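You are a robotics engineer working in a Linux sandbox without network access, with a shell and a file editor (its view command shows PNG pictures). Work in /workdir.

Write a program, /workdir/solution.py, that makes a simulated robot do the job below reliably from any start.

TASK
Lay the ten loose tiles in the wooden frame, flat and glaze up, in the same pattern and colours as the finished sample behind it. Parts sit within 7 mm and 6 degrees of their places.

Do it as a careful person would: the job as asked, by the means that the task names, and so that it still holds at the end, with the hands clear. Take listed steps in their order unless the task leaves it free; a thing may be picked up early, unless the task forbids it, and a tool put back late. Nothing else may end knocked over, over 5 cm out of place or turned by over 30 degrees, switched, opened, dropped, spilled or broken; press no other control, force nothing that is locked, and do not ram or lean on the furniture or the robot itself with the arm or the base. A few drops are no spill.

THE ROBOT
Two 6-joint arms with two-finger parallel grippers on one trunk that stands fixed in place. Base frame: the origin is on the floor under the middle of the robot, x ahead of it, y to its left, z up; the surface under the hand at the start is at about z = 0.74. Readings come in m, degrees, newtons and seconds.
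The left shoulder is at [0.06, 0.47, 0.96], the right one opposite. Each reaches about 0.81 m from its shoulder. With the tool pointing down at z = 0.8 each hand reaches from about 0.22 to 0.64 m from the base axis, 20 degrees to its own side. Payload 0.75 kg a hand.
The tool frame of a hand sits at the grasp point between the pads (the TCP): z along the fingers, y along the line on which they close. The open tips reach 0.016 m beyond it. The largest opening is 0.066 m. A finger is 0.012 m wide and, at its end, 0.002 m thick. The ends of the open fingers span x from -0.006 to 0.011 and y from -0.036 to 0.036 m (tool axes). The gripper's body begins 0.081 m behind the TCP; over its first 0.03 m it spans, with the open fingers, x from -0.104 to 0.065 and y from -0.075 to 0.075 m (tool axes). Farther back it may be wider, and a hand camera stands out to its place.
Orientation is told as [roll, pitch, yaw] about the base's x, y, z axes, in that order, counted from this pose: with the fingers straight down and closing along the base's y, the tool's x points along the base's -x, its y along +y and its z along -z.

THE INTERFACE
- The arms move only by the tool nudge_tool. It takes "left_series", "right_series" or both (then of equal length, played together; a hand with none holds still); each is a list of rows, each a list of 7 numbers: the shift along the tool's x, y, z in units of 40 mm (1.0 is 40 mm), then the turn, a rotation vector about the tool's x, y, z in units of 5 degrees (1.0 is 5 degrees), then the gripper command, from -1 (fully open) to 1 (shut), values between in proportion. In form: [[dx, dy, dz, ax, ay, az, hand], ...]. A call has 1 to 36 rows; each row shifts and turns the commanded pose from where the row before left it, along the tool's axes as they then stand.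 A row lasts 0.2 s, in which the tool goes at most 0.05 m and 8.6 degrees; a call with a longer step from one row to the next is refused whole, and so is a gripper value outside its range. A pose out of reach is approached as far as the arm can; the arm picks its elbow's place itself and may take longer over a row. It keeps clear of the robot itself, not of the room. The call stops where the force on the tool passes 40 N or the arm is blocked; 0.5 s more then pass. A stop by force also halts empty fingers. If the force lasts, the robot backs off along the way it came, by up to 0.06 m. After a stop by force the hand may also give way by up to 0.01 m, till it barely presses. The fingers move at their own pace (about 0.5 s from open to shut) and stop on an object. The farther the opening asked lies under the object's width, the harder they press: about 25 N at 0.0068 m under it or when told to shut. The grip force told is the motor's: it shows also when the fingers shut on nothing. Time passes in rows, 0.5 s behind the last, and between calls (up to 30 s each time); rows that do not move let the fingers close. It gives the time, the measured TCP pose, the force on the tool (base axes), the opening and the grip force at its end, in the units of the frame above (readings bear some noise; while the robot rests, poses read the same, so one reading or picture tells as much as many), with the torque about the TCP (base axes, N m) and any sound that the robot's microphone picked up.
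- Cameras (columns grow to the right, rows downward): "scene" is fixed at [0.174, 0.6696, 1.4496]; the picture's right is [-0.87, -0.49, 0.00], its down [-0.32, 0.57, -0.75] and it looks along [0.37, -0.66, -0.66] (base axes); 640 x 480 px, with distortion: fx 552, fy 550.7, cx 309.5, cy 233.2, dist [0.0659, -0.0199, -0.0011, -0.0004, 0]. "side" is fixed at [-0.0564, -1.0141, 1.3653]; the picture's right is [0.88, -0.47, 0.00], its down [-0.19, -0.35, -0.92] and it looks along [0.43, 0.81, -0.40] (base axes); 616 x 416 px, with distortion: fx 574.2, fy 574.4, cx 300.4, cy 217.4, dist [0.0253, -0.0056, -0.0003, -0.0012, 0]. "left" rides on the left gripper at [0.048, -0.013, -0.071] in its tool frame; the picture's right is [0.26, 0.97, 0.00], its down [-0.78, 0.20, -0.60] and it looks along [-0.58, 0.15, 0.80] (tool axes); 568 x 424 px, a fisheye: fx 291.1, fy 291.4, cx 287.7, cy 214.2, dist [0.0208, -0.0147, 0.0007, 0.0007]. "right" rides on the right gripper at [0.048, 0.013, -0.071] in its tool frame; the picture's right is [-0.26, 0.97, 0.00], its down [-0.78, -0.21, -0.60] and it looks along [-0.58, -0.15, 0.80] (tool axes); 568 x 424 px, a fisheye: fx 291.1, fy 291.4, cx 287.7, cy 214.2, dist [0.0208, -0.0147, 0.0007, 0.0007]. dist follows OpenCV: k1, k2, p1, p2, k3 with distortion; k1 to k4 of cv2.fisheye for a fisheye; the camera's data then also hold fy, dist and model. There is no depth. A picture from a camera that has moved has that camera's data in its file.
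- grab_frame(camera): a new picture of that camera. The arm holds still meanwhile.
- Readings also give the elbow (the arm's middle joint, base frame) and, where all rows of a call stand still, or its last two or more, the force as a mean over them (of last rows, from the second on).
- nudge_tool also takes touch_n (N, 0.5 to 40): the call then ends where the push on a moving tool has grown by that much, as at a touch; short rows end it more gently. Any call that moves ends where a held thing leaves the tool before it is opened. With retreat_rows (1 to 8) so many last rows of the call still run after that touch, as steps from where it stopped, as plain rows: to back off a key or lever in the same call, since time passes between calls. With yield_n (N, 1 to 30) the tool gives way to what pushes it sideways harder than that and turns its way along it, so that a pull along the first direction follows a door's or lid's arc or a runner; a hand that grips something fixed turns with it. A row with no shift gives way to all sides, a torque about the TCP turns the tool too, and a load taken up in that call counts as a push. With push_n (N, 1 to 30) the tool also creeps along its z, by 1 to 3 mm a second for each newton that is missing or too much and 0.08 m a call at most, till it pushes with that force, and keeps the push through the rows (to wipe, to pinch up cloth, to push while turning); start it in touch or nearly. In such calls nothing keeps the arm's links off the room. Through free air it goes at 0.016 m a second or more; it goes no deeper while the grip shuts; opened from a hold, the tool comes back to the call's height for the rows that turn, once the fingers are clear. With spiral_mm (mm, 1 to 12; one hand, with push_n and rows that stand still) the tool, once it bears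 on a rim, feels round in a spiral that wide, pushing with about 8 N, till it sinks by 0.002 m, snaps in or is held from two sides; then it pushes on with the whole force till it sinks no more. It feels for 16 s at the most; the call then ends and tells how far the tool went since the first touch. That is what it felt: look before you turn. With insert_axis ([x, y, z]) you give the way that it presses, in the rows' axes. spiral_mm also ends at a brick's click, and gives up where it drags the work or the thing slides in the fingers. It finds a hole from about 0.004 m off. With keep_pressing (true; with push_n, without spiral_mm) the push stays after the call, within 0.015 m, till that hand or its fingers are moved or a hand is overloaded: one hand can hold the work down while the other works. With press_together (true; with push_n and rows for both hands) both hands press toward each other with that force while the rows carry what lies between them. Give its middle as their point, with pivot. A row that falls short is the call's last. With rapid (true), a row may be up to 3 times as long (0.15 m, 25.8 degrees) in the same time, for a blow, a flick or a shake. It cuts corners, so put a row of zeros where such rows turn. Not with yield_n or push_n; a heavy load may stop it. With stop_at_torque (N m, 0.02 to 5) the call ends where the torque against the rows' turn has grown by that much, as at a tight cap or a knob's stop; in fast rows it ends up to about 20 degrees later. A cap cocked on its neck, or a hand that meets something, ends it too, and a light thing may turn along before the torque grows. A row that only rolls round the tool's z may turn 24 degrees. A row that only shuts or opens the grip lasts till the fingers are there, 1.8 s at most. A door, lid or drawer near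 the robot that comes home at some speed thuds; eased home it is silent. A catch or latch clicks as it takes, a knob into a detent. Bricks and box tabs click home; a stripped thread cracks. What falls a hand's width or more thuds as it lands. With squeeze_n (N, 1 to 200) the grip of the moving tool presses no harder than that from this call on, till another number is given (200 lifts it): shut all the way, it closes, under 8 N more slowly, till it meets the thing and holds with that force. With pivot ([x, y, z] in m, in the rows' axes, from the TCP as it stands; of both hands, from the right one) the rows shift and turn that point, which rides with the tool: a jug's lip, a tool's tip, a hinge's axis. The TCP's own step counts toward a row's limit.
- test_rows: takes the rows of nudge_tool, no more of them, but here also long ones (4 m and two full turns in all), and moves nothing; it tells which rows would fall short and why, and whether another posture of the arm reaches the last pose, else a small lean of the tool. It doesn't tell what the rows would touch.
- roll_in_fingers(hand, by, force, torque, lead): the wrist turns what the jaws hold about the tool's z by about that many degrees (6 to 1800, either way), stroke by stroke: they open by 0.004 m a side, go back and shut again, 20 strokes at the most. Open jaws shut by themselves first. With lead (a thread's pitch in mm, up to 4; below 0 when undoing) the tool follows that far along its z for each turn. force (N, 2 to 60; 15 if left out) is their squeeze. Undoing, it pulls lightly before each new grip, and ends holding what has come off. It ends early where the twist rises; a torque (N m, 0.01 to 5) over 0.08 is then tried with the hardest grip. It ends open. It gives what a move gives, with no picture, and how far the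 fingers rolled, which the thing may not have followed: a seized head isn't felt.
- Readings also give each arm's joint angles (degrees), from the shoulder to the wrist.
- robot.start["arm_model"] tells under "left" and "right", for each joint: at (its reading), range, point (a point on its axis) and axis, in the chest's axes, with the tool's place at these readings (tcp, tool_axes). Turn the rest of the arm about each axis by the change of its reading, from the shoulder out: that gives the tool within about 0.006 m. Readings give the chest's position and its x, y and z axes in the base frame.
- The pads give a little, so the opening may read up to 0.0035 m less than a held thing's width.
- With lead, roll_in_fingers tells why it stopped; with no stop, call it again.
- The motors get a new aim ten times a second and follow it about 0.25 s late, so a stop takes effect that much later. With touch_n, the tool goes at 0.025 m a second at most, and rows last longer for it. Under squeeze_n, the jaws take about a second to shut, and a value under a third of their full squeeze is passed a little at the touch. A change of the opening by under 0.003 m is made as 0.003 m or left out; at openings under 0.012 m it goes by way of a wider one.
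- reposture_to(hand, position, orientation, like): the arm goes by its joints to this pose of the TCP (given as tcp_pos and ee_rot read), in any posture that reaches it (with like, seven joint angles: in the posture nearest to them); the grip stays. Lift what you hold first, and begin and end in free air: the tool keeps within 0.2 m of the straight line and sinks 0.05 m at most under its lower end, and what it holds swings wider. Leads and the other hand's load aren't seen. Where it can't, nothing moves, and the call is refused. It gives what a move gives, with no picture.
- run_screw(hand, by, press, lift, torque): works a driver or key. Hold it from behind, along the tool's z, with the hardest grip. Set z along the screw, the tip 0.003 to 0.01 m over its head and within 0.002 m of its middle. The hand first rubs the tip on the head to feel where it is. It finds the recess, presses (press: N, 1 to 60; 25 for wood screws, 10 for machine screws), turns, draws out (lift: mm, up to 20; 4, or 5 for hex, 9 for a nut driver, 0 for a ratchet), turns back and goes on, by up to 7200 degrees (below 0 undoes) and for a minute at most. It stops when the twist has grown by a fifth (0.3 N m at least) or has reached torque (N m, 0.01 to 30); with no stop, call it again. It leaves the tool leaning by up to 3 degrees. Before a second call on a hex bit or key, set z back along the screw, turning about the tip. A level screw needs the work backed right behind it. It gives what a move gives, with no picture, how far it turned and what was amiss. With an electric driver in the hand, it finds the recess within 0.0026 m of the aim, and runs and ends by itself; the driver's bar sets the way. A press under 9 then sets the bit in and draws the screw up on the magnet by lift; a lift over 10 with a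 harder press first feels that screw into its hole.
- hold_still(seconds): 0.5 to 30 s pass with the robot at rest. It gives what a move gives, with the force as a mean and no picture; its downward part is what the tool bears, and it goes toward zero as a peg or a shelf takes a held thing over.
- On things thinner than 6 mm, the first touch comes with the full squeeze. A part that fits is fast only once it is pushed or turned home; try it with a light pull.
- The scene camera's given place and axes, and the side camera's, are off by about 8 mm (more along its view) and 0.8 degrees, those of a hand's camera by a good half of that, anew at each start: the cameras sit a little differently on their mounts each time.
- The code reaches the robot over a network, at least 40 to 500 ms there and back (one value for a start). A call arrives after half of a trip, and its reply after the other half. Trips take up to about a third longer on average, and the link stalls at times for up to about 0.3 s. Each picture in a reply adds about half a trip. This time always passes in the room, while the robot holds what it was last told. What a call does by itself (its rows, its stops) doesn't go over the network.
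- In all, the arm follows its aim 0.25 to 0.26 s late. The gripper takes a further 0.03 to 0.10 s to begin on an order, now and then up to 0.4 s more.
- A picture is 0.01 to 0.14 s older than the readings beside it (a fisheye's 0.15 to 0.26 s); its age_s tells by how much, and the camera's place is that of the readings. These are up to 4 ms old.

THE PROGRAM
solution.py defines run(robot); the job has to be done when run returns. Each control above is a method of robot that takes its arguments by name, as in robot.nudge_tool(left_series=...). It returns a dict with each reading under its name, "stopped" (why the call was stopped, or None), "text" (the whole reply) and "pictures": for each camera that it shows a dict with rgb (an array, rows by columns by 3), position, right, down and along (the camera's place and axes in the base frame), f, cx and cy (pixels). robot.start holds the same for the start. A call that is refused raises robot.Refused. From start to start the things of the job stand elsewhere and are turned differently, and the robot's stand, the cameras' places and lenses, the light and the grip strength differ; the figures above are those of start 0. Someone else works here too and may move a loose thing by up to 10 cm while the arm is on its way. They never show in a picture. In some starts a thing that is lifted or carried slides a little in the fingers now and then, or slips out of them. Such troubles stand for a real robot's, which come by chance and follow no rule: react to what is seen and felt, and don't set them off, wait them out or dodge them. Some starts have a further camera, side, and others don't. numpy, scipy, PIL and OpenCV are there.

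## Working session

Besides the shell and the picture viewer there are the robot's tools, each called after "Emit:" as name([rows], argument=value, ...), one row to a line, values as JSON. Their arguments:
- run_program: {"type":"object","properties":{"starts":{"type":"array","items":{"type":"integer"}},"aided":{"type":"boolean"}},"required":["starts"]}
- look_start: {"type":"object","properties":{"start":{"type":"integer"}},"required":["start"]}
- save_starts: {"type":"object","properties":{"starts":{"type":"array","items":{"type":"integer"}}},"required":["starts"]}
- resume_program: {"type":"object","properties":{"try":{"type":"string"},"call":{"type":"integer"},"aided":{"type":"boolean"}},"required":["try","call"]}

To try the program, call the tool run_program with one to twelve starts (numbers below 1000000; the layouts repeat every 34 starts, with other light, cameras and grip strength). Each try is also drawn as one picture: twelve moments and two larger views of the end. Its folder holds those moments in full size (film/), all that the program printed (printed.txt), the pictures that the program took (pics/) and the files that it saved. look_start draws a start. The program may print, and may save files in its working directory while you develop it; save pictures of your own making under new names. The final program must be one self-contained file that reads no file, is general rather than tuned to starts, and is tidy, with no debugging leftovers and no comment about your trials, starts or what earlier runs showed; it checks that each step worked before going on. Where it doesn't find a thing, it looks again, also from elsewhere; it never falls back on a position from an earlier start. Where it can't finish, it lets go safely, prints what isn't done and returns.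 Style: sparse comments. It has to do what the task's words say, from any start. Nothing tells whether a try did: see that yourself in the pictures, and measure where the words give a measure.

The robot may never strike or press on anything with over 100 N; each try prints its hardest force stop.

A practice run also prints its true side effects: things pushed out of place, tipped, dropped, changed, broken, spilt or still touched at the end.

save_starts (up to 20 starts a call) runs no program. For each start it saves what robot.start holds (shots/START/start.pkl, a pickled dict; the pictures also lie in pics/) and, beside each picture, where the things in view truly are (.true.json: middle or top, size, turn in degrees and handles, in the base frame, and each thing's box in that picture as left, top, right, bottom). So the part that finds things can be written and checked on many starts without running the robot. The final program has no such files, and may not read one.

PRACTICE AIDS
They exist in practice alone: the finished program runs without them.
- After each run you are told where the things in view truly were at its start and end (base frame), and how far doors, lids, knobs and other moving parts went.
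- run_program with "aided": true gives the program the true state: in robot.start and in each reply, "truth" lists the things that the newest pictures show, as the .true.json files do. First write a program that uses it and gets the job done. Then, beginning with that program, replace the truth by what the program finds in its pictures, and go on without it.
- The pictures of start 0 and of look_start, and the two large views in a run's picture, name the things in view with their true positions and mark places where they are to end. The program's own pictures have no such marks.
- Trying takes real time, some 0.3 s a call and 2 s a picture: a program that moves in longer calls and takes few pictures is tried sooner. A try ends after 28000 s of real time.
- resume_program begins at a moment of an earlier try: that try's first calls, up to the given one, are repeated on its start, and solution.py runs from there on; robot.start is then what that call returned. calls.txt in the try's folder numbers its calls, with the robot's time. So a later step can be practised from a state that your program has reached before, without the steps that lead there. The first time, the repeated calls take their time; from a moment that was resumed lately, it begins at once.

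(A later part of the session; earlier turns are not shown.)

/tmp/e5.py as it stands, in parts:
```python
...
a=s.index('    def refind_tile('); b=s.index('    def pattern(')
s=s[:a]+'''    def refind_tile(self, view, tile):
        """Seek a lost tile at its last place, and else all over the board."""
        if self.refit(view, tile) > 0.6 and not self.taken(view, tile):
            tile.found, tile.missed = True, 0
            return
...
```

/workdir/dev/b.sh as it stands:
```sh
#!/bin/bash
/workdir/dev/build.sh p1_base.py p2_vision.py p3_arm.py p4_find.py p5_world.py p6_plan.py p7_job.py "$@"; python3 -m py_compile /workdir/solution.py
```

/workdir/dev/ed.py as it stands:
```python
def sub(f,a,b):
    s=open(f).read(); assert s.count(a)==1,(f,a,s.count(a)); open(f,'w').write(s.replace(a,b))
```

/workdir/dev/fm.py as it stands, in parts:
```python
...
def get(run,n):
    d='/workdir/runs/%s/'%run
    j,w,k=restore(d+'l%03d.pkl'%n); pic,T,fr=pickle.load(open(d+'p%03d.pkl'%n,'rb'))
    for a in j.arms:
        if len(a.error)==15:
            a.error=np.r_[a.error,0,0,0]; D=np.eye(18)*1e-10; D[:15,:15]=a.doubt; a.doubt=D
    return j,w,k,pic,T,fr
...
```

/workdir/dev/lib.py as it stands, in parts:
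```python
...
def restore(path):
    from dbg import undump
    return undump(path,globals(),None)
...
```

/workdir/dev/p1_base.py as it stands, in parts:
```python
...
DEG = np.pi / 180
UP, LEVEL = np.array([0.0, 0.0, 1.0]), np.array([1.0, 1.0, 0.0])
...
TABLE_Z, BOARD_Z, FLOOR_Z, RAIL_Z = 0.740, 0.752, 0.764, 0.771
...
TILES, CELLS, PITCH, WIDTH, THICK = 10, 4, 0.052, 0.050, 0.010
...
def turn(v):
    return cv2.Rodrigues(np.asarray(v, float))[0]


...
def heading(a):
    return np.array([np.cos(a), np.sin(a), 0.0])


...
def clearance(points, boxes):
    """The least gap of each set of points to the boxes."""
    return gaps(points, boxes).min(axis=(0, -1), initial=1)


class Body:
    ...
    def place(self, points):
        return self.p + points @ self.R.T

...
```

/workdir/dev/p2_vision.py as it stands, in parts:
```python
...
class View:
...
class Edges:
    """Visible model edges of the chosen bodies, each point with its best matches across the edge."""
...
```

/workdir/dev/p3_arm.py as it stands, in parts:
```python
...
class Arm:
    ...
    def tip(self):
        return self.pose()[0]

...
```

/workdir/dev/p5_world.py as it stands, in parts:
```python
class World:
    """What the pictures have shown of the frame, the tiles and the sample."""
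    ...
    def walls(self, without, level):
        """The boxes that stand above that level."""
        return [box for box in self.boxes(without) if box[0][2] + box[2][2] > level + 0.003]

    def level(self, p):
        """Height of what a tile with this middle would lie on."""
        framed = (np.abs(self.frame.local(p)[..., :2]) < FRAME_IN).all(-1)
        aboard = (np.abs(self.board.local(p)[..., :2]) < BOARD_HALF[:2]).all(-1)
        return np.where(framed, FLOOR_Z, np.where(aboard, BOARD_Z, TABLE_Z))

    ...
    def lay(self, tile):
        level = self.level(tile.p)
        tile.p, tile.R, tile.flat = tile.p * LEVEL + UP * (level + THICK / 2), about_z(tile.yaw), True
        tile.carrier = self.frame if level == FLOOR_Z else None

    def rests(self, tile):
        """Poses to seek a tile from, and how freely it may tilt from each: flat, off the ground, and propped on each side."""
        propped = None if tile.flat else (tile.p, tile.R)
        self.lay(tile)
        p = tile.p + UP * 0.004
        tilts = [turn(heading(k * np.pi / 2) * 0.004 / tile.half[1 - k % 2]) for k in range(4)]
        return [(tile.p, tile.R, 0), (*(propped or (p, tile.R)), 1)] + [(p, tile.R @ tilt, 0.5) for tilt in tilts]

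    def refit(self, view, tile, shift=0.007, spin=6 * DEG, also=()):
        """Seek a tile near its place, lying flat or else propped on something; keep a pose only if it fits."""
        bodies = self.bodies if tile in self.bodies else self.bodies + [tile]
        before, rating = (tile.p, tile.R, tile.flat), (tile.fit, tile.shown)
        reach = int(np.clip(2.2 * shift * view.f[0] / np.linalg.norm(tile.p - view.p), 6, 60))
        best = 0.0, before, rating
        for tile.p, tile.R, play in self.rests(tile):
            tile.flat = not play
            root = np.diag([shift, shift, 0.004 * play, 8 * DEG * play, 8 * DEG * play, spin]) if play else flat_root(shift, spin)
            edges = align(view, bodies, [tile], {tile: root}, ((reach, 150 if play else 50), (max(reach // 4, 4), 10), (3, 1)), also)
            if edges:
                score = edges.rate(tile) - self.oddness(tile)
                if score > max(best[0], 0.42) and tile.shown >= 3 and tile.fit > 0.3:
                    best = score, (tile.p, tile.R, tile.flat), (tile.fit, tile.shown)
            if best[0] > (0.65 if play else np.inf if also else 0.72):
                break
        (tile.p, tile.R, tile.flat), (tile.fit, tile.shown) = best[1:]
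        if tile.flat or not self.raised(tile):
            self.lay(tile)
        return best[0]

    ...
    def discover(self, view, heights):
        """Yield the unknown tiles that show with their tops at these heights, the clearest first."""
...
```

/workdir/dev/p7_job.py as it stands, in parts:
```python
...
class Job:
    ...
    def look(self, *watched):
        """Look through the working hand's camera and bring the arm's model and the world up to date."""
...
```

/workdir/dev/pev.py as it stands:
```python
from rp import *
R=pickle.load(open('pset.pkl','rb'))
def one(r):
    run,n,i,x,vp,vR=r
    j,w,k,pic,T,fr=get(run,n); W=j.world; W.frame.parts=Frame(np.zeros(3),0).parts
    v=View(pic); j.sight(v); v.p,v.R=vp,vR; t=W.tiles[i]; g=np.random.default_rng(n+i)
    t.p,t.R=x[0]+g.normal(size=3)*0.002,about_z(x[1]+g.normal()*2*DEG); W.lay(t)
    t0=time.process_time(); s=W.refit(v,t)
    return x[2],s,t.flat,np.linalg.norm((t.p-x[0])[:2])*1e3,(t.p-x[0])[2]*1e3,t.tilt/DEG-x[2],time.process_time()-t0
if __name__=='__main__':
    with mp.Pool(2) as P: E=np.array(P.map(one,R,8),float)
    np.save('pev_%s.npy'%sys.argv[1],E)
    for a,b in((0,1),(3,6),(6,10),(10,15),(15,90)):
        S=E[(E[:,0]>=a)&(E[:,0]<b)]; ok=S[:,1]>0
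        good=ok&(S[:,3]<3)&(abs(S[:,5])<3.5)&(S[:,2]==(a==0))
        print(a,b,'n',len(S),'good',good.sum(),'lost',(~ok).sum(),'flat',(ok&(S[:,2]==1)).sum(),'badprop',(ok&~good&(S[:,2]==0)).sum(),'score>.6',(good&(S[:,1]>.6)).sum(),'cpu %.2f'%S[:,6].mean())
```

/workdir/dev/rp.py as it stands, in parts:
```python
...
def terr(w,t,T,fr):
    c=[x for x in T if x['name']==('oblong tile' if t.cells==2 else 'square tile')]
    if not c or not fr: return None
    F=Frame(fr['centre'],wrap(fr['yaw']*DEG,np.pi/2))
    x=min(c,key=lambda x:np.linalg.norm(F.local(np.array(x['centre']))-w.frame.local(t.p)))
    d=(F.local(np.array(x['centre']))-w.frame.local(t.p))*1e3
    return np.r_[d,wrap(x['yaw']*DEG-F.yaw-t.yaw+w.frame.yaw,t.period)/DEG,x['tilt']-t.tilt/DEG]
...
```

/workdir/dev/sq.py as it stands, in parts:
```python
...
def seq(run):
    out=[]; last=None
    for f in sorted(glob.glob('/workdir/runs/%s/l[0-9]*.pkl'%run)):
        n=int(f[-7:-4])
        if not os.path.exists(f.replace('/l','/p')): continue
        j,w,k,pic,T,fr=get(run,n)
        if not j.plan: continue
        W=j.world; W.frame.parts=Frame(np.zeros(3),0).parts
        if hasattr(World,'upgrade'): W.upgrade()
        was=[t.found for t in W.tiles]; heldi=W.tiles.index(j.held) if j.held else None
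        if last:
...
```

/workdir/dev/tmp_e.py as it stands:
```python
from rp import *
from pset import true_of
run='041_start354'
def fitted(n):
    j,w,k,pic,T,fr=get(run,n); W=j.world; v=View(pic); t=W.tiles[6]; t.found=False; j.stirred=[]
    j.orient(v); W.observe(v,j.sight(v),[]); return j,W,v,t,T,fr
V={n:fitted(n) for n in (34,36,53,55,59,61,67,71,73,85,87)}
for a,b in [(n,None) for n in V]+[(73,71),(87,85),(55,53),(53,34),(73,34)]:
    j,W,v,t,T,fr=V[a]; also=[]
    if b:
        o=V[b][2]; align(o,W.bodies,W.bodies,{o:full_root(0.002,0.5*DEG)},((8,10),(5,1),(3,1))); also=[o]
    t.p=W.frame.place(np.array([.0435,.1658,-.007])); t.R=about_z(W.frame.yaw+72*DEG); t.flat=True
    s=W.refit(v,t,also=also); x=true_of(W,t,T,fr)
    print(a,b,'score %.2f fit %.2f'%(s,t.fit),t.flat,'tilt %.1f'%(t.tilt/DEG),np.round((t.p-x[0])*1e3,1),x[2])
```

```bash
cd /workdir/dev && cat sv.py; echo ------; cat sv2.py; echo ------; cat t_disc.py; echo -----; cat t_look.py; cat t_lookc.py; cat lib.py
```

```text
"""replay surveys: sv.py RUNGLOB..."""
from rp import *
def sv(run):
    d='/workdir/runs/%s/'%run; ps=sorted(int(f[-7:-4]) for f in glob.glob(d+'p[0-9]*.pkl'))
    job=None; out=[]; t0=time.process_time()
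    for n in ps:
        pic,T,fr=pickle.load(open(d+'p%03d.pkl'%n,'rb')); v=View(pic)
        if job is None:
            frame=frame_in(v,np.array([.55,0,0]),0.3)
            if not frame or frame.fit<=0.4: out.append('noframe(%s)'%(frame and frame.fit)); continue
            align(v,[frame],[frame],{v:full_root(0.008,0.8*DEG),frame:flat_root(0.03,3*DEG)},((4,1),(3,1)))
            job=restore(sorted(glob.glob(d+'l[0-9]*.pkl'))[0])[0]; W=job.world=World(frame)
        elif os.path.exists(d+'l%03d.pkl'%n):
            j,w,k=restore(d+'l%03d.pkl'%n)
            if j.plan: break
            job.arm=a=job.arms[j.arms.index(j.arm)]; a.q=j.arm.q; a.doubt=a.doubt+np.diag(a.PLAY**2); job.picture=lambda c:v
            v=job.look(wide=True)
        else: job.picture=lambda c:v; v=job.glance('x')
        if v: W.take_stock(v)
        r=W.pattern(); r=r[0] and r; out.append('%d/%d:%d%s'%(len(W.tiles),len(W.sighted),len(W.readings),'' if not r else '=%d'%r[1]))
    ok=r and sorted((s.spots[0].tolist(),s.cells,s.colour[0]) for s in r[0])==[([0,0],1,'y'),([0,1],2,'w'),([0,2],1,'b'),([0,3],1,'y'),([1,0],2,'w'),([1,2],2,'g'),([2,1],2,'g'),([2,3],2,'w'),([3,0],2,'g'),([3,2],1,'b')]
    hm=min(np.sort(t.hues)[-1]-np.sort(t.hues)[-2] for t in W.tiles)
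    return '%s %s %s hue %.2f minvote %.2f false %s cpu %.0f'%(run,'ok' if ok else 'BAD',' '.join(out),hm,min(t.votes for t in W.tiles),[round(float(t.votes),2) for t in W.sighted if t not in W.tiles],time.process_time()-t0)
if __name__=='__main__':
    runs=[r.split('/')[-1] for g in sys.argv[1:] for r in sorted(glob.glob('/workdir/runs/'+g)) if r.split('/')[-1]!='016_start12']
    with mp.Pool(2) as P:
        for l in P.imap(sv,runs): print(l)
------
"""verbose survey replay: sv2.py RUN"""
from rp import *
run=sys.argv[1]; N=int(sys.argv[2])
d='/workdir/runs/%s/'%run; ps=sorted(int(f[-7:-4]) for f in glob.glob(d+'p[0-9]*.pkl'))
job=None; ims=[]
for n in ps[:N]:
    pic,T,fr=pickle.load(open(d+'p%03d.pkl'%n,'rb')); v=View(pic)
    if job is None:
        frame=frame_in(v,np.array([.55,0,0]),0.3)
        if not frame or frame.fit<=0.4: continue
        align(v,[frame],[frame],{v:full_root(0.008,0.8*DEG),frame:flat_root(0.03,3*DEG)},((4,1),(3,1)))
        job=restore(sorted(glob.glob(d+'l[0-9]*.pkl'))[0])[0]; W=job.world=World(frame)
    elif os.path.exists(d+'l%03d.pkl'%n):
        j,w,k=restore(d+'l%03d.pkl'%n)
        if j.plan: break
        job.arm=a=job.arms[j.arms.index(j.arm)]; a.q=j.arm.q; a.doubt=a.doubt+np.diag(a.PLAY**2); job.picture=lambda c:v
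        job.look(wide=True)
    else: job.picture=lambda c:v; job.glance('x')
    W.take_stock(v)
    im=np.asarray(pic['rgb']).copy()
    for t in W.sighted:
        px=v.pixels(t.place(t.corners[[1,3,7,5]])).astype(int); cv2.polylines(im,[px],True,(0,255,0) if t in W.tiles else (255,0,0),1); cv2.putText(im,t.colour[0]+'%.1f'%t.votes,tuple(px.mean(0).astype(int)-[12,0]),0,0.4,(255,0,255),1)
    im=cv2.resize(im,(568,424)); cv2.putText(im,str(n),(5,415),0,0.6,(0,255,0),2); ims.append(im)
    r=W.pattern()
    print(n,r[1],[ '%s%d(%d,%d)%s'%(t.colour[0],t.cells,*(W.frame.local(t.p)[:2]*1e3),np.round(t.hues[1:],2)) for t in W.tiles if np.sort(t.hues)[-1]<0.6 and t.hues[1:].max()>0.12])
    if W.readings:
        h=np.max([h for h,_ in W.readings],0); print('   sample',''.join(np.array(COLOURS,'U1')[h.argmax(1)]),np.round(h[:,1:].max(1),2))
ims=ims[1:7]+[0*ims[0]]*6
cv2.imwrite('/workdir/view/a.png',np.vstack([np.hstack(ims[k:k+2]) for k in range(0,6,2)])[:,:,::-1])
------
from lib import *
V=pickle.load(open('views.pkl','rb')); tt=0; stat={}
for s,c,p,R,fit,n in V:
    if fit<0.5 or s>=int(sys.argv[1]): continue
    tiles,frame=true_world(s); v=View(load(s)['pictures'][c]); v.p,v.R=p,R; t0=time.time()
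    found=[]; wood=wood_tone(v,[frame],frame); msg=[]
    if wood is None: print(s,c,'no wood'); continue
    for score,q,yaw,cells in tile_spots(v,frame.p,0.47,BOARD_Z+THICK):
        t=Tile(q-UP*THICK/2,yaw,'white',cells)
        if clearance(t.place(t.rim*0.8),[b for o in found+[frame] for b in o.boxes()])<0: continue
        B=found+[frame,t]; hues,top=tile_hues(v,B,t,wood)
        if top is None: continue
        t.paint(hues); e=align(v,B,[t],{t:flat_root(0.003,3*DEG)},((6,6),(3,1),(3,1)))
        if not e: continue
        m=e.rate(t); tr=min(tiles,key=lambda o:np.linalg.norm(o.p-t.p)); d=np.linalg.norm(tr.p-t.p); good=d<0.008 and tr.cells==cells
        stat.setdefault(c,[]).append((s,good,tr.colour if good else '',t.colour,score,m,t.fit,t.shown,*(top-wood),d*1e3,*hues))
        if m>0.5 and t.fit>0.35: found.append(t)
    tt+=time.time()-t0
pickle.dump(stat,open('disc.pkl','wb')); print(tt)
for c,L in stat.items():
    g=[x for x in L if x[1]]; print(c,len(g),'true; fit pct',np.percentile([x[4:8] for x in g],[1,5,50],axis=0).tolist(),'err',np.percentile([x[11] for x in g],[50,95]))
    for x in L:
        if (not x[1] and x[5]>0.35) or (x[1] and x[2]!=x[3]): print('   ',x[:4],np.array(x[4:]))
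-----
"""t_look.py DIR tag step run...: replay recorded looks, plain and with perturbed arm errors"""
import sys,glob,pickle,os,time
src,tag,step=sys.argv[1:4]
for f in sorted(glob.glob(src+'/p?_*.py')): exec(compile(open(f).read(),f,'exec'))
from dbg import undump
out={}
for run in sys.argv[4:]:
  for f in sorted(glob.glob('/workdir/runs/%s/l[0-9]*.pkl'%run))[::int(step)]:
    n=int(os.path.basename(f)[1:-4]); pf='/workdir/runs/%s/p%03d.pkl'%(run,n)
    if not os.path.exists(pf): continue
    pic=pickle.load(open(pf,'rb'))[0]; res=[]
    for k in range(3):
        j,w,kw=undump(f,globals(),None)
        if not j.plan or kw: break
        j.picture=lambda c:View(pic); a=j.arm; F=(j.world.frame.p,j.world.frame.R)
        if k: a.error=a.error+np.r_[np.random.default_rng(n*3+k).normal(size=6)*[0.5,0.3,0.3,1.2,1.2,1.2]*DEG*(0.6,1.2)[k-1],np.zeros(12)]
        t0=a.tip; t=time.process_time()
        try: v=j.look(*w); st='ok' if v else 'nofit'
        except Upset as e: st='upset'
        res.append((st,j.world.frame.local(a.tip),(t0-F[0])@F[1],time.process_time()-t,a.tip-t0))
    if len(res)==3: out[run,n]=res
pickle.dump(out,open('lk_%s.pkl'%tag,'wb'))
import pickle,sys,numpy as np
A=pickle.load(open('lk_old.pkl','rb'))
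for tag in sys.argv[1:]:
    B=pickle.load(open('lk_%s.pkl'%tag,'rb')); K=[k for k in A if k in B and A[k][0][0]=='ok']
    for i in range(3):
        e=np.array([np.linalg.norm(B[k][i][1]-A[k][0][1])*1e3 for k in K]); st=np.array([B[k][i][0] for k in K])
        print(tag,i,len(K),'pre %.1f'%np.median([np.linalg.norm(B[k][i][2]-A[k][0][1])*1e3 for k in K]),'err',np.percentile(e,[50,90,97]).round(1),'ok&>3mm',((e>3)&(st=='ok')).sum(),'nofit',(st=='nofit').sum(),'upset',(st=='upset').sum(),'t %.2f'%np.mean([B[k][i][3] for k in K]))
        if i==0: print('   ',[(k,round(x,1)) for k,x in zip(K,e.tolist()) if x>1])
import pickle,json,time,os,sys
for f in('p1_base.py','p2_vision.py','p3_arm.py','p4_find.py','p5_world.py','p6_plan.py','p7_job.py'):
    if os.path.exists('/workdir/dev/'+f): exec(compile(open('/workdir/dev/'+f).read(),f,'exec'))
from dbg import overlay
np.set_printoptions(precision=2,suppress=True,linewidth=200)
COLS=['green','blue','white','white','green','white','green','yellow','blue','yellow']
def load(s): return pickle.load(open('/workdir/shots/%d/start.pkl'%s,'rb'))
def true_world(s):
    best=None
    for c in('scene','side','left','right'):
        f='/workdir/shots/%d/pics/000_%s.true.json'%(s,c)
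        if not os.path.exists(f): continue
        T=json.load(open(f))['things']; t=[x for x in T if x['name'] in('oblong tile','square tile')]; fr=[x for x in T if x['name']=='wooden frame']
        if len(t)==10 and fr: return [Tile(x['centre'],x['yaw']*DEG,c,1+(x['size'][0]>0.07)) for x,c in zip(t,COLS)],Frame(fr[0]['centre'],0)
    return None
def restore(path):
    from dbg import undump
    return undump(path,globals(),None)
def restore_old(path):
    d=pickle.load(open(path,'rb')); s=int(path.split('_start')[1].split('/')[0])
    st=load(s if os.path.exists('/workdir/shots/%d'%s) else 0)
    class Rb: start=st
    job=Job(Rb); fr=Frame(d['frame']['p'],0); fr.R=d['frame']['R']; w=job.world=World(Frame(d['board']['p']-[0.01,0,0],bearing(d['board']['R'][:,0]))); w.frame=fr
    for t in d['tiles']:
        T=Tile(t['p'],0,t['colour'],t['cells']); T.R,T.flat,T.found=t['R'],t['flat'],t['found']; T.carrier=fr if T.flat and w.level(T.p)==FLOOR_Z else None; w.tiles.append(T)
    for a in job.arms:
        a.error,a.q=d['arms'][a.name]['error'],d['arms'][a.name]['q']; a.command=a.q; a.aim=a.forward(a.q)[:2]
        if a.name==d['arm']: job.arm=a
    pl=job.plan=Planner.__new__(Planner); pl.world,pl.arms,pl.arm,pl.rng,pl.slots=w,job.arms,job.arm,np.random.default_rng(0),[]
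    for x in d['slots']:
        S=Slot(x['cells'],x['colour']); S.tile,S.done,S.tries,S.widened=w.tiles[x['tile']],x['done'],x['tries'],x['widened']; pl.slots.append(S)
    return job,pl.slots[d['slot']]
```

```bash
cd /workdir/dev && cat > sv3.py <<'E'
from rp import *
_rests=World.rests
def sv(run):
    out=[]
    for f in sorted(glob.glob('/workdir/runs/%s/l[0-9]*.pkl'%run))[:8]:
        n=int(f[-7:-4])
        if not os.path.exists(f.replace('/l','/p')): continue
        j,w,k,pic,T,fr=get(run,n)
        if j.plan: break
        j.picture=lambda c:View(pic); W=j.world
        try: v=j.look()
        except Upset: continue
        if not v: continue
        row=[]
        for m in (2,6):
            World.rests=lambda s,t:_rests(s,t)[:m]
            W.tiles=[]; t0=time.process_time(); good=bad=prop=0; bv=0
            for t in W.discover(v,[BOARD_Z+THICK]):
                W.tiles.append(t); e=terr(W,t,T,fr)
                if e is not None and np.linalg.norm(e[:2])<8: good+=1; prop+=not t.flat
                else: bad+=1; bv=max(bv,t.votes)
            row+=[good,bad,prop,bv,time.process_time()-t0]
        World.rests=_rests
        out.append(row)
    return out
if __name__=='__main__':
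    runs=[r.split('/')[-1] for g in sys.argv[1:] for r in sorted(glob.glob('/workdir/runs/'+g))]
    with mp.Pool(2) as P: A=np.array(sum(P.map(sv,runs,1),[]))
    print(len(A),A.sum(0),A.max(0))
E
time python sv3.py '039_*' '041_*' '033_*' '02[45]_*'
```

```text
247 [  0.   934.     0.   221.08 130.44   0.   943.     0.   221.08 217.31] [0.   6.   0.   1.18 0.7  0.   6.   0.   1.18 1.19]
real	3m33.598s
user	6m53.218s
sys	0m0.637s
```

```bash
cd /workdir/dev && python - <<'E'
from ed import sub
sub('sv3.py','''        if j.plan: break
''','''        if j.plan: break
        fr=fr or next((x for x in T or [] if x['name']=='wooden frame'),None) or last
        last=fr
        if not fr or not T: continue
''')
sub('sv3.py','''    out=[]
''','''    out=[]; last=None
''')
E
time python sv3.py '039_*' '041_*' '033_*' '02[45]_*'
```

```text
247 [886.    48.     2.    20.28 100.35 887.    56.    23.    22.95 167.78] [6.   2.   1.   0.59 0.57 6.   2.   1.   0.59 1.1 ]
real	2m44.805s
user	5m18.188s
sys	0m1.054s
```

```bash
cd /workdir/dev && python - <<'E'
from ed import sub
sub('p5_world.py','''        """Poses to seek a tile from, and how freely it may tilt from each: flat, off the ground, and propped on each side."""
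        propped = None if tile.flat else (tile.p, tile.R)
        self.lay(tile)
        p = tile.p + UP * 0.004
        tilts = [turn(heading(k * np.pi / 2) * 0.004 / tile.half[1 - k % 2]) for k in range(4)]
        return [(tile.p, tile.R, 0), (*(propped or (p, tile.R)), 1)] + [(p, tile.R @ tilt, 0.5) for tilt in tilts]
''','''        """Poses to seek a tile from, and how freely it may tilt from each: flat, off the ground, and propped on each neighbour."""
        propped = None if tile.flat else (tile.p, tile.R)
        self.lay(tile)
        p = tile.p + UP * 0.004
        rests = [(tile.p, tile.R, 0), (*(propped or (p, tile.R)), 1)]
        for side in heading(0), heading(np.pi / 2), heading(np.pi), heading(-np.pi / 2):
            span = np.abs(side) @ tile.half
            if clearance(tile.place(tile.rim[tile.rim @ side > 0.9 * span]) - UP * 0.02, self.walls(tile, self.level(p))) < 0.006:
                rests.append((p, tile.R @ turn(np.cross(side, UP) * 0.004 / span), 0.5))
        return rests
''')
E
python pev.py ms; python tmp_e.py;  python sv3.py '039_*' '041_*' '033_*' '02[45]_*'; python ins4.py '039_*' '041_*' '040_*'
```

```text
0 1 n 176 good 162 lost 2 flat 172 badprop 2 score>.6 145 cpu 0.02
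3 6 n 93 good 80 lost 0 flat 7 badprop 6 score>.6 78 cpu 0.03
6 10 n 143 good 116 lost 2 flat 12 badprop 13 score>.6 85 cpu 0.04
10 15 n 50 good 38 lost 1 flat 1 badprop 10 score>.6 27 cpu 0.04
15 90 n 20 good 14 lost 2 flat 1 badprop 3 score>.6 11 cpu 0.04
34 None score 0.64 fit 0.67 False tilt 12.2 [ 1.9  1.6 -1.2] 13
36 None score 0.49 fit 0.43 False tilt 5.3 [-6.   2.6  0.7] 13
53 None score 0.55 fit 0.57 False tilt 12.8 [ 0.9  0.6 -0.4] 13
55 None score 0.00 fit 0.38 True tilt 0.0 [ 0.5  0.8 -5. ] 13
59 None score 0.60 fit 0.64 False tilt 12.1 [ 1.1  0.5 -0.7] 13
61 None score 0.46 fit 0.51 False tilt 13.5 [1.1 0.9 0.2] 13
67 None score 0.47 fit 0.52 False tilt 13.6 [0.5 1.  0.4] 13
71 None score 0.57 fit 0.59 False tilt 12.5 [ 0.3  0.6 -0.2] 13
73 None score 0.63 fit 0.59 False tilt 12.6 [ 1.   0.2 -1. ] 13
85 None score 0.57 fit 0.57 False tilt 13.0 [ 0.8  0.7 -0.3] 13
87 None score 0.63 fit 0.58 False tilt 12.6 [ 1.1  0.1 -1.1] 13
73 71 score 0.59 fit 0.58 False tilt 13.0 [ 0.8  0.6 -0.3] 13
87 85 score 0.59 fit 0.57 False tilt 13.4 [ 1.   0.7 -0.2] 13
55 53 score 0.50 fit 0.53 False tilt 13.8 [1.1 0.9 0.3] 13
53 34 score 0.58 fit 0.61 False tilt 12.9 [0.5 0.8 0.4] 13
73 34 score 0.62 fit 0.61 False tilt 12.9 [0.6 1.1 0.3] 13
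247 [886.    48.     2.    20.28 119.67 886.    48.     2.    20.28 129.1 ] [6.   2.   1.   0.59 0.61 6.   2.   1.   0.59 0.78]
propped 76 missed 1 flat 615 false 2 lost 0 err [0.7 1.3 1.9 3.3] low 0.04630969609261939
propped 76 missed 0 flat 615 false 2 lost 0 err [0.7 1.3 1.9 3.3] low 0.04486251808972504
039_start303 378 [9.   0.53 1.   0.79 9.   0.65 0.   1.17]
041_start350 337 [0.   0.61 0.   2.33 0.   0.61 0.   2.33]
041_start350 341 [0.   0.59 0.   2.28 0.   0.59 0.   2.28]
```

```bash
cd /workdir/dev && cat > lk3.py <<'E'
from rp import *
_rests=World.rests
def one(run):
    out=[]
    for f in sorted(glob.glob('/workdir/runs/%s/l[0-9]*.pkl'%run)):
        n=int(f[-7:-4])
        if not os.path.exists(f.replace('/l','/p')): continue
        j=restore(f)[0]
        if not j.plan or len(j.stirred)!=1: continue
        row=[]
        for m in (2,6):
            j,w,k,pic,T,fr=get(run,n); t=j.stirred[0]; W=j.world
            if not T or not fr: break
            World.rests=lambda s,t:_rests(s,t)[:m]; j.picture=lambda c:View(pic)
            try: j.look(*w)
            except Upset: pass
            e=terr(W,t,T,fr)
            if e is None: break
            row+=[e[4]+t.tilt/DEG,t.flat,t.found,np.linalg.norm(e[:2]),j.arm.tip[2]]
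        World.rests=_rests
        if len(row)==10: out.append((run,n,*row))
    return out
if __name__=='__main__':
    runs=[r.split('/')[-1] for g in sys.argv[1:] for r in sorted(glob.glob('/workdir/runs/'+g))]
    with mp.Pool(2) as P: R=sum(P.map(one,runs,1),[])
    A=np.array([r[2:] for r in R],float); P=A[:,0]>1.5
    for o in (0,5): print('propped',P.sum(),'missed',(P&(A[:,o+1]==1)).sum(),'flat',(~P).sum(),'false',(~P&(A[:,o+1]==0)).sum(),'lost',(A[:,o+2]==0).sum(),'err',np.percentile(A[:,o+3],(50,90,99,100)).round(1))
    for r in R:
        if r[3]!=r[8]: print(r[0],r[1],np.round(np.array(r[2:],float),3))
E
time python lk3.py '039_*' '041_*' '033_*'
```

```text
propped 82 missed 4 flat 865 false 12 lost 3 err [ 1.2  2.8  4.2 99.2]
propped 82 missed 3 flat 865 false 17 lost 1 err [ 1.2  2.9  5.  99.2]
039_start307 299 [0.   1.   1.   1.09 0.8  0.   0.   1.   0.77 0.8 ]
039_start309 329 [12.    1.    0.    2.15  0.81 12.    0.    1.    5.16  0.81]
041_start350 295 [0.   1.   1.   2.04 0.77 0.   0.   1.   1.27 0.77]
041_start352 421 [0.   1.   0.   0.99 0.81 0.   0.   1.   3.65 0.81]
041_start358 312 [0.   1.   1.   0.41 0.8  0.   0.   1.   0.07 0.8 ]
033_start204 325 [0.   1.   1.   3.02 0.8  0.   0.   1.   1.57 0.8 ]
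real	2m34.252s
user	4m51.248s
sys	0m1.040s
```

```bash
cd /workdir/dev && sed -i 's/if best\[0\] > (0.65 if play/if best[0] > (0.56 if play/' p5_world.py && python pev.py ms && python tmp_e.py && python lk3.py '039_*' '041_*' '033_*'; sed -n 30,75p p5_world.py
```

```text
0 1 n 176 good 162 lost 2 flat 172 badprop 2 score>.6 145 cpu 0.02
3 6 n 93 good 80 lost 0 flat 7 badprop 6 score>.6 78 cpu 0.02
6 10 n 143 good 116 lost 2 flat 12 badprop 13 score>.6 84 cpu 0.03
10 15 n 50 good 37 lost 1 flat 2 badprop 10 score>.6 25 cpu 0.04
15 90 n 20 good 14 lost 2 flat 1 badprop 3 score>.6 11 cpu 0.03
34 None score 0.64 fit 0.67 False tilt 12.2 [ 1.9  1.6 -1.2] 13
36 None score 0.49 fit 0.43 False tilt 5.3 [-6.   2.6  0.7] 13
53 None score 0.55 fit 0.57 False tilt 12.8 [ 0.9  0.6 -0.4] 13
55 None score 0.00 fit 0.38 True tilt 0.0 [ 0.5  0.8 -5. ] 13
59 None score 0.60 fit 0.64 False tilt 12.1 [ 1.1  0.5 -0.7] 13
61 None score 0.46 fit 0.51 False tilt 13.5 [1.1 0.9 0.2] 13
67 None score 0.47 fit 0.52 False tilt 13.6 [0.5 1.  0.4] 13
71 None score 0.57 fit 0.59 False tilt 12.5 [ 0.3  0.6 -0.2] 13
73 None score 0.63 fit 0.59 False tilt 12.6 [ 1.   0.1 -1.1] 13
85 None score 0.57 fit 0.57 False tilt 13.0 [ 0.8  0.7 -0.3] 13
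87 None score 0.63 fit 0.58 False tilt 12.6 [ 1.1  0.1 -1.1] 13
73 71 score 0.59 fit 0.58 False tilt 13.2 [ 0.8  0.6 -0.2] 13
87 85 score 0.59 fit 0.57 False tilt 13.4 [ 1.   0.7 -0.2] 13
55 53 score 0.50 fit 0.53 False tilt 13.8 [1.1 0.9 0.3] 13
53 34 score 0.58 fit 0.61 False tilt 12.9 [0.5 0.8 0.4] 13
73 34 score 0.62 fit 0.61 False tilt 12.9 [0.5 1.2 0.5] 13
propped 82 missed 4 flat 865 false 12 lost 3 err [ 1.2  2.8  4.2 99.2]
propped 82 missed 3 flat 865 false 14 lost 1 err [ 1.2  2.9  5.  99.2]
039_start309 329 [12.    1.    0.    2.15  0.81 12.    0.    1.    5.16  0.81]
041_start350 295 [0.   1.   1.   2.04 0.77 0.   0.   1.   1.27 0.77]
041_start352 421 [0.   1.   0.   0.99 0.81 0.   0.   1.   3.65 0.81]
        return np.abs(self.frame.local(tile.p)).max() < FRAME_OUT + 0.01

    def lay(self, tile):
        level = self.level(tile.p)
        tile.p, tile.R, tile.flat = tile.p * LEVEL + UP * (level + THICK / 2), about_z(tile.yaw), True
        tile.carrier = self.frame if level == FLOOR_Z else None

    def rests(self, tile):
        """Poses to seek a tile from, and how freely it may tilt from each: flat, off the ground, and propped on each neighbour."""
        propped = None if tile.flat else (tile.p, tile.R)
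        self.lay(tile)
        p = tile.p + UP * 0.004
        rests = [(tile.p, tile.R, 0), (*(propped or (p, tile.R)), 1)]
        for side in heading(0), heading(np.pi / 2), heading(np.pi), heading(-np.pi / 2):
            span = np.abs(side) @ tile.half
            if clearance(tile.place(tile.rim[tile.rim @ side > 0.9 * span]) - UP * 0.02, self.walls(tile, self.level(p))) < 0.006:
                rests.append((p, tile.R @ turn(np.cross(side, UP) * 0.004 / span), 0.5))
        return rests

    def refit(self, view, tile, shift=0.007, spin=6 * DEG, also=()):
        """Seek a tile near its place, lying flat or else propped on something; keep a pose only if it fits."""
        bodies = self.bodies if tile in self.bodies else self.bodies + [tile]
        before, rating = (tile.p, tile.R, tile.flat), (tile.fit, tile.shown)
        reach = int(np.clip(2.2 * shift * view.f[0] / np.linalg.norm(tile.p - view.p), 6, 60))
        best = 0.0, before, rating
        for tile.p, tile.R, play in self.rests(tile):
            tile.flat = not play
            root = np.diag([shift, shift, 0.004 * play, 8 * DEG * play, 8 * DEG * play, spin]) if play else flat_root(shift, spin)
            edges = align(view, bodies, [tile], {tile: root}, ((reach, 150 if play else 50), (max(reach // 4, 4), 10), (3, 1)), also)
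            if edges:
                score = edges.rate(tile) - self.oddness(tile)
                if score > max(best[0], 0.42) and tile.shown >= 3 and tile.fit > 0.3:
                    best = score, (tile.p, tile.R, tile.flat), (tile.fit, tile.shown)
            if best[0] > (0.56 if play else np.inf if also else 0.72):
                break
        (tile.p, tile.R, tile.flat), (tile.fit, tile.shown) = best[1:]
        if tile.flat or not self.raised(tile):
            self.lay(tile)
        return best[0]

    def oddness(self, tile):
        """How much speaks against a tile's pose: cutting into a wall, hovering, or being propped at all."""
        level = self.level(tile.p)
        if tile.flat:
            return 40 * np.clip(-clearance(tile.place(tile.rim) - UP * 0.02, self.walls(tile, level)) - 0.003, 0, 0.003)
        low = tile.place(tile.corners)[:, 2].min() - level
```

```bash
cd /workdir/dev && mkdir -p old/v34 && cp p?_*.py old/v34/ && echo "RESUME, CUT = ('041_start354', 34), 110" > o.py && ./b.sh h1.py o.py && sed -n 30,36p ../runs/041_start354/calls.txt
```

```text
30 68.4 s nudge_tool
31 68.4 s grab_frame
32 69.4 s reposture_to
33 75.9 s nudge_tool
34 75.9 s grab_frame
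35 81.2 s nudge_tool
36 81.3 s grab_frame
```

Emit:
resume_program(try="041_start354", call=34, aided=true)

```text
start 354: the program ran to its end; ended at 197 s after 102 calls; force stops 0; side effects: none; picture: runs/043_start354/film.png
truly, at the start (base frame, m): oblong tile middle [0.515, 0.245, 0.757], turned -87.0 degrees; square tile middle [0.55, 0.36, 0.757], turned -85.0 degrees; oblong tile middle [0.6, -0.225, 0.757], turned -92.0 degrees; oblong tile middle [0.685, 0.245, 0.757], turned -93.0 degrees; oblong tile middle [0.685, -0.225, 0.757], turned -88.0 degrees; oblong tile middle [0.506, -0.209, 0.757], turned 65.0 degrees; oblong tile middle [0.6, 0.245, 0.757], turned -91.0 degrees; square tile middle [0.639, 0.368, 0.757], turned -35.0 degrees; square tile middle [0.645, -0.34, 0.757], turned -87.0 degrees; square tile middle [0.55, -0.34, 0.757], turned -96.0 degrees; wooden frame middle [0.595, 0.01, 0.761], turned -90.0 degrees; tile kit board middle [0.605, 0.01, 0.746], turned -90.0 degrees
truly, at the end (base frame, m): oblong tile middle [0.515, 0.245, 0.757], turned -87.0 degrees; square tile middle [0.55, 0.36, 0.757], turned -85.0 degrees; oblong tile middle [0.6, -0.225, 0.757], turned -92.0 degrees; oblong tile middle [0.592, 0.088, 0.769], turned 0.0 degrees; oblong tile middle [0.685, -0.225, 0.757], turned -88.0 degrees; oblong tile middle [0.506, -0.209, 0.757], turned 65.0 degrees; oblong tile middle [0.6, 0.245, 0.757], turned -91.0 degrees; square tile middle [0.672, 0.087, 0.769], turned 4.0 degrees; square tile middle [0.645, -0.34, 0.757], turned -87.0 degrees; square tile middle [0.55, -0.34, 0.757], turned -96.0 degrees
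Stopped, as cut. Not laid: the white tile at row 1, column 2; the blue tile at row 1, column 3; the yellow tile at row 1, column 4; the green tile at row 2, column 3; the green tile at row 3, column 2; the green tile at row 4, column 1; the blue tile at row 4, column 3; the white tile at row 3, column 4.
calls 136 clock 197.3
```

```bash
cd /workdir/dev && ./b.sh && cut -c1-190 ../runs/043_start354/log.txt | head -50
```

```text
[34 0s] PICK left Y1#6(44.5,168.1,-7.0 y71.4 t0.0 fit0.53/6) true+(-1.5,-3.1,5.0 y0.6 t13) az-18 lean47 cost 3.33 pt [0.0, 5.5, 0.0] open 66.0
[36 79s]   look l fit 0.67 tip [41.0, 170.7, 42.5] Y1#6(44.3,165.8,-1.9 y72.1 t13.4 PROP fit0.53/14) true+(-1.3,-0.8,-0.1 y-0.1 t13)
[36 79s] UPSET the tile lies otherwise than thought
[36 79s] RECOVER
[38 81s]   look l fit 0.70 tip [41.0, 170.6, 42.2]
[38 81s] PICK left Y1#6(44.1,165.9,-1.8 y72.0 t13.5 PROP fit0.54/13) true+(-1.1,-0.9,-0.2 y0.0 t13) az-17 lean33 cost 2.95 pt [0.0, 5.5, 0.0] open 66.0
[40 83s]   look l fit 0.71 tip [38.0, 168.4, 37.1] Y1#6(43.3,166.0,-1.4 y72.0 t13.7 PROP fit0.52/17) true+(-0.3,-1.0,-0.6 y-0.0 t13)
[46 89s]   look l fit 0.61 tip [38.1, 167.8, -0.4] Y1#6(44.4,165.6,-2.3 y72.4 t13.3 PROP fit0.52/12) true+(-1.4,-0.6,0.3 y-0.4 t13)
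[49 92s]   look l fit 0.73 tip [37.3, 170.0, 36.8] Y1#6(42.3,168.5,36.2 y72.1 t11.8 PROP fit0.41/5) true+(-0.3,-1.5,-1.2 y-0.1 t11)
[49 92s] SET the yellow tile at row 1, column 1 slot [78.0, 78.0, 5.0] hold [-3.92, 0.07, 3.45] gap 49.0
[50 96s] STOP stopped in row 9 (left hand): the held thing left the tool; the commanded pose is now the measured one
[50 96s] UPSET stopped in row 9 (left hand): the held thing left the tool; the commanded pose is now the measured one
[50 96s]   misfit [102.2, 17.9]
[50 96s] RECOVER
[52 97s]   look l fit 0.75 tip [42.8, 70.5, 48.8]
[52 97s] SEARCH Y1#6(41.1,72.6,0.0 y72.2 t11.8 PROP fit0.41/5)LOST true+(1.9,-0.6,5.0 y10.8 t0)
[55 101s]   look l fit 0.67 tip [-80.3, 136.8, 133.6]
[55 101s]   -> Y1#6(42.9,72.8,5.0 y82.4 t0.0 fit0.79/10) true+(0.1,-0.8,0.0 y0.6 t0)
[55 101s] PUSH left Y1#6(42.9,72.8,5.0 y82.4 t0.0 fit0.79/10) true+(0.1,-0.8,0.0 y0.6 t0) az-9 lean47 cost 0.58 dir2 len23.0 at [-12.0, 25.0, 0.3]
[57 105s]   look l fit 0.77 tip [2.1, 62.7, 36.7] Y1#6(42.4,72.3,5.0 y83.1 t0.0 fit0.61/11) true+(0.6,-0.3,0.0 y-0.1 t0)
[62 109s]   look l fit 0.73 tip [6.4, 62.5, 5.4] Y1#6(42.7,72.3,5.0 y84.2 t0.0 fit0.74/3) true+(0.3,-0.3,0.0 y-1.2 t0)
[66 114s]   look l fit 0.74 tip [37.6, 60.6, 37.6] Y1#6(68.0,77.2,5.0 y95.2 t0.0 fit0.57/12) true+(-1.0,-0.2,0.0 y-0.2 t0)
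[66 114s] PUSH left Y1#6(68.0,77.2,5.0 y95.2 t0.0 fit0.57/12) true+(-1.0,-0.2,0.0 y-0.2 t0) az-6 lean47 cost 0.49 dir14 len12.0 at [3.0, 25.0, 0.3]
[68 116s]   look l fit 0.74 tip [34.4, 78.5, 38.9] Y1#6(66.1,77.1,5.0 y94.9 t0.0 fit0.50/13) true+(0.9,-0.1,0.0 y0.1 t0)
[74 122s]   look l fit 0.73 tip [30.6, 74.2, 3.5] Y1#6(67.5,77.0,5.0 y95.1 t0.0 fit0.77/2) true+(-0.5,0.0,0.0 y-0.1 t0)
[79 128s]   look l fit 0.74 tip [43.7, 74.1, 36.8] Y1#6(77.9,78.4,8.0 y97.8 t9.1 PROP fit0.47/15) true+(-0.9,-1.4,-3.0 y-3.8 t0)
[79 128s] PUSH left Y1#6(77.9,78.4,8.0 y97.8 t9.1 PROP fit0.47/15) true+(-0.9,-1.4,-3.0 y-3.8 t0) az-28 lean47 cost 0.85 dir-82 len9.8 at [24.84, 0.55, 1.4]
[81 131s]   look l fit 0.70 tip [73.1, 116.1, 36.5] Y1#6(76.4,82.4,8.8 y97.7 t6.1 PROP fit0.46/27) true+(0.6,-5.4,-3.8 y-3.7 t0)
[86 136s]   look l fit 0.68 tip [70.4, 115.9, 11.1] Y1#6(76.0,82.8,5.0 y97.7 t0.0 fit0.53/19) true+(1.0,-5.8,0.0 y-3.7 t0)
[86 136s] UPSET the fingers did not get down beside the tile
[86 136s] RECOVER
[88 138s]   look l fit 0.67 tip [69.0, 115.6, 35.7]
[88 138s] PUSH left W2#2(89.4,236.7,-7.0 y86.9 t0.0 fit0.66/20) true+(0.6,-1.7,0.0 y0.1 t0) az-13 lean37 cost 0.64 dir166 len23.0 at [42.0, -25.0, 0.3]
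[90 141s]   look l fit 0.92 tip [131.4, 279.9, 38.1] W2#2(89.8,236.9,-7.0 y87.0 t0.0 fit0.96/15) true+(0.2,-1.9,0.0 y0.0 t0)
[95 145s]   look l fit 0.94 tip [131.3, 274.9, -5.8] W2#2(89.3,237.0,-7.0 y87.0 t0.0 fit0.93/32) true+(0.7,-2.0,0.0 y-0.0 t0)
[100 152s]   look l fit 0.84 tip [102.4, 279.1, 38.2] W2#2(78.0,235.8,-7.0 y97.2 t0.0 fit0.75/29) true+(-0.0,-1.8,0.0 y-0.2 t0)
[100 152s] PUSH left W2#2(78.0,235.8,-7.0 y97.2 t0.0 fit0.75/29) true+(-0.0,-1.8,0.0 y-0.2 t0) az2 lean47 cost 0.28 dir7 len20.0 at [-39.0, 25.0, 0.3]
[102 155s]   look l fit 0.61 tip [46.2, 190.5, 39.3] W2#2(78.7,235.9,-7.0 y96.7 t0.0 fit0.64/14) true+(-0.7,-1.9,0.0 y0.3 t0)
[106 159s]   look l fit 0.63 tip [47.9, 192.5, -6.4] W2#2(77.4,235.5,-7.0 y96.5 t0.0 fit0.78/8) true+(0.6,-1.5,0.0 y0.5 t0)
[110 164s]   look l fit 0.62 tip [73.8, 192.8, 37.0] W2#2(89.4,238.3,-7.0 y107.9 t0.0 fit0.67/15) true+(1.6,-1.3,0.0 y0.1 t0)
[110 164s] PICK left W2#2(89.4,238.3,-7.0 y107.9 t0.0 fit0.67/15) true+(1.6,-1.3,0.0 y0.1 t0) az-72 lean47 cost 0.88 pt [34.0, -0.0, 0.0] open 66.0
[112 168s]   look l fit 0.79 tip [80.5, 273.3, 38.7] W2#2(90.5,239.6,-7.0 y108.1 t0.0 fit0.68/30) true+(0.5,-2.6,0.0 y-0.1 t0)
[118 174s]   look l fit 0.66 tip [81.2, 273.2, -6.6] W2#2(91.1,238.3,-7.0 y108.3 t0.0 fit0.50/19) true+(-0.1,-1.3,0.0 y-0.3 t0)
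[121 177s]   look l fit 0.74 tip [81.7, 273.5, 36.9] W2#2(92.6,239.0,36.9 y107.3 t1.8 fit0.57/11) true+(-0.6,-2.0,-0.9 y-0.3 t2)
[121 177s] SET the white tile at row 2, column 1 slot [0.0, 78.0, 5.0] hold [-24.47, -0.35, 26.73] gap 49.1
[123 182s]   look l fit 0.75 tip [-45.8, 71.9, 35.5] W2#2(-9.6,72.0,32.5 y179.9 t4.1 fit0.45/9) true+(-1.4,0.0,-0.5 y0.1 t4)
[123 182s]   landing [-1.5, 79.0, 5.0] lift 4.5 cost 0.02
[126 184s]   look l fit 0.69 tip [-42.1, 73.0, 19.0] W2#2(-6.0,73.5,18.9 y-179.4 t0.3 fit0.39/9) true+(-0.0,-0.5,-0.9 y-0.6 t0)
[126 184s]   landing [-1.5, 79.0, 5.0] lift 4.5 cost 0.01
[129 187s]   look l fit 0.68 tip [-42.8, 73.3, 7.6] W2#2(-7.0,73.6,7.3 y-179.9 t0.3 fit0.65/9) true+(-0.0,-0.6,-0.3 y-0.1 t0)
```

```bash
cd /workdir/dev && cat > tmp_e.py <<'E'
from rp import *
from dbg import overlay
_rests=World.rests; ims=[]
for n in (79,81):
  for m in (1,2,6):
    j,w,k,pic,T,fr=get('043_start354',n); t=j.world.tiles[6]; W=j.world
    World.rests=lambda s,t:_rests(s,t)[:m]; j.picture=lambda c:View(pic)
    _r=Edges.rate; _o=World.oddness; L=[]
    def odd(s,t): r=_o(s,t); L.append((t.flat,round(t.tilt/DEG),round(t.fit,2),round(float(r),2))); return r
    World.oddness=odd
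    try: v=j.look(*w)
    except Upset: print('upset')
    World.oddness=_o
    print(n,m,t.flat,round(t.fit,2),terr(W,t,T,fr),L)
  ims.append(np.asarray(pic['rgb']))
cv2.imwrite('/workdir/view/a.png',cv2.resize(np.hstack(ims)[:300,:,::-1],None,fx=1.4,fy=1.4))
E
python tmp_e.py
```

```text
79 1 True 0.46 [ 0.76 -0.38  0.   -0.14 -0.  ] [(True, 0, np.float64(0.48), 0.0)]
79 2 False 0.47 [-0.92 -1.41 -3.05 -3.78 -9.11] [(True, 0, np.float64(0.48), 0.0), (False, 9, np.float64(0.49), 0.08)]
79 6 False 0.47 [-0.92 -1.41 -3.05 -3.78 -9.11] [(True, 0, np.float64(0.48), 0.0), (False, 9, np.float64(0.49), 0.08), (False, 9, np.float64(0.48), 0.08), (False, 3, np.float64(0.41), 0.18), (False, 8, np.float64(0.43), 0.08), (False, 9, np.float64(0.48), 0.08)]
81 1 False 0.46 [ 0.6  -5.44 -3.83 -3.66 -6.12] []
81 2 False 0.46 [ 0.6  -5.44 -3.83 -3.66 -6.12] []
81 6 False 0.46 [ 0.6  -5.44 -3.83 -3.66 -6.12] []
```

View /workdir/view/a.png

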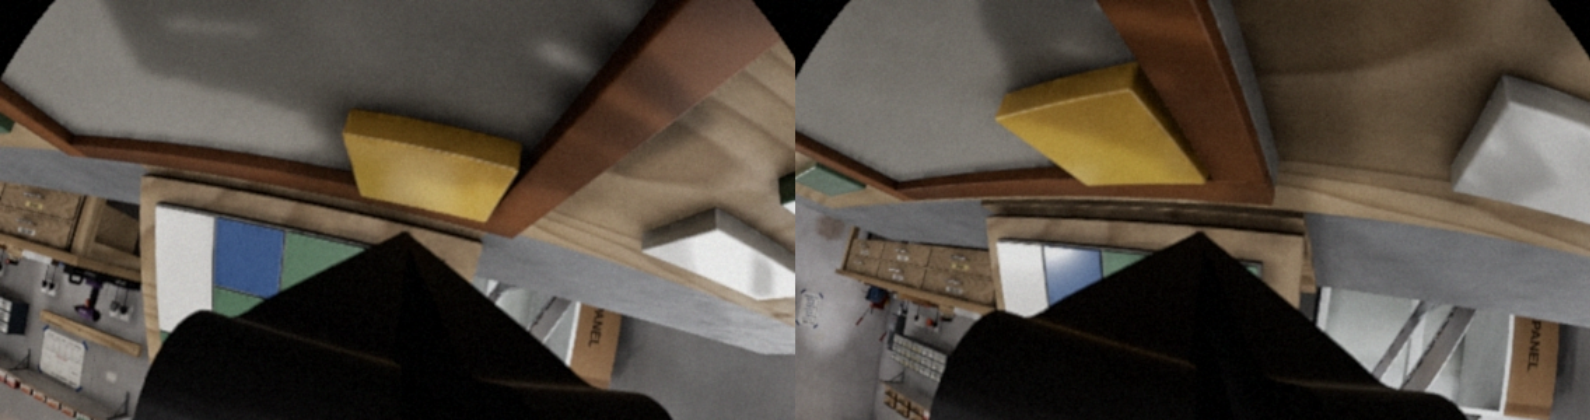

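```bash
cd /workdir/dev && : > o.py && ./b.sh && cp ../solution.py final_v34.py && grep -nE "truth|os\.|pickle|imwrite|open\(|RESUME" ../solution.py; diff final_v32.py ../solution.py
```

```text
325c325,326
<         shaded = np.where(np.where(held, ~own, sunk[..., 0])[..., None], 0.2 * paints, paints)
---
>         propped = np.array([not body.flat for body in bodies])[owner] & (who[:2, :, 0] < 0).any(0)
>         shaded = np.where(np.where(held | propped, ~own, sunk[..., 0])[..., None], 0.2 * paints, paints)
939a941,952
>     def rests(self, tile):
>         """Poses to seek a tile from, and how freely it may tilt from each: flat, off the ground, and propped on each neighbour."""
>         propped = None if tile.flat else (tile.p, tile.R)
>         self.lay(tile)
>         p = tile.p + UP * 0.004
>         rests = [(tile.p, tile.R, 0), (*(propped or (p, tile.R)), 1)]
>         for side in heading(0), heading(np.pi / 2), heading(np.pi), heading(-np.pi / 2):
>             span = np.abs(side) @ tile.half
>             if clearance(tile.place(tile.rim[tile.rim @ side > 0.9 * span]) - UP * 0.02, self.walls(tile, self.level(p))) < 0.006:
>                 rests.append((p, tile.R @ turn(np.cross(side, UP) * 0.004 / span), 0.5))
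>         return rests
> 
946,953c959,962
<         for flat in (True, False):
<             tile.p, tile.R, tile.flat = before
<             if flat or tile.flat:
<                 self.lay(tile)
<             if not flat and tile.flat:
<                 tile.p, tile.flat = tile.p + UP * 0.004, False
<             root = flat_root(shift, spin) if flat else np.diag([shift, shift, 0.004, 8 * DEG, 8 * DEG, spin])
<             edges = align(view, bodies, [tile], {tile: root}, ((reach, 50 if flat else 150), (max(reach // 4, 4), 10), (3, 1)), also)
---
>         for tile.p, tile.R, play in self.rests(tile):
>             tile.flat = not play
>             root = np.diag([shift, shift, 0.004 * play, 8 * DEG * play, 8 * DEG * play, spin]) if play else flat_root(shift, spin)
>             edges = align(view, bodies, [tile], {tile: root}, ((reach, 150 if play else 50), (max(reach // 4, 4), 10), (3, 1)), also)
957,958c966,967
<                     best = score, (tile.p, tile.R, flat), (tile.fit, tile.shown)
<             if best[0] > 0.72 and not also:
---
>                     best = score, (tile.p, tile.R, tile.flat), (tile.fit, tile.shown)
>             if best[0] > (0.56 if play else np.inf if also else 0.72):
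```

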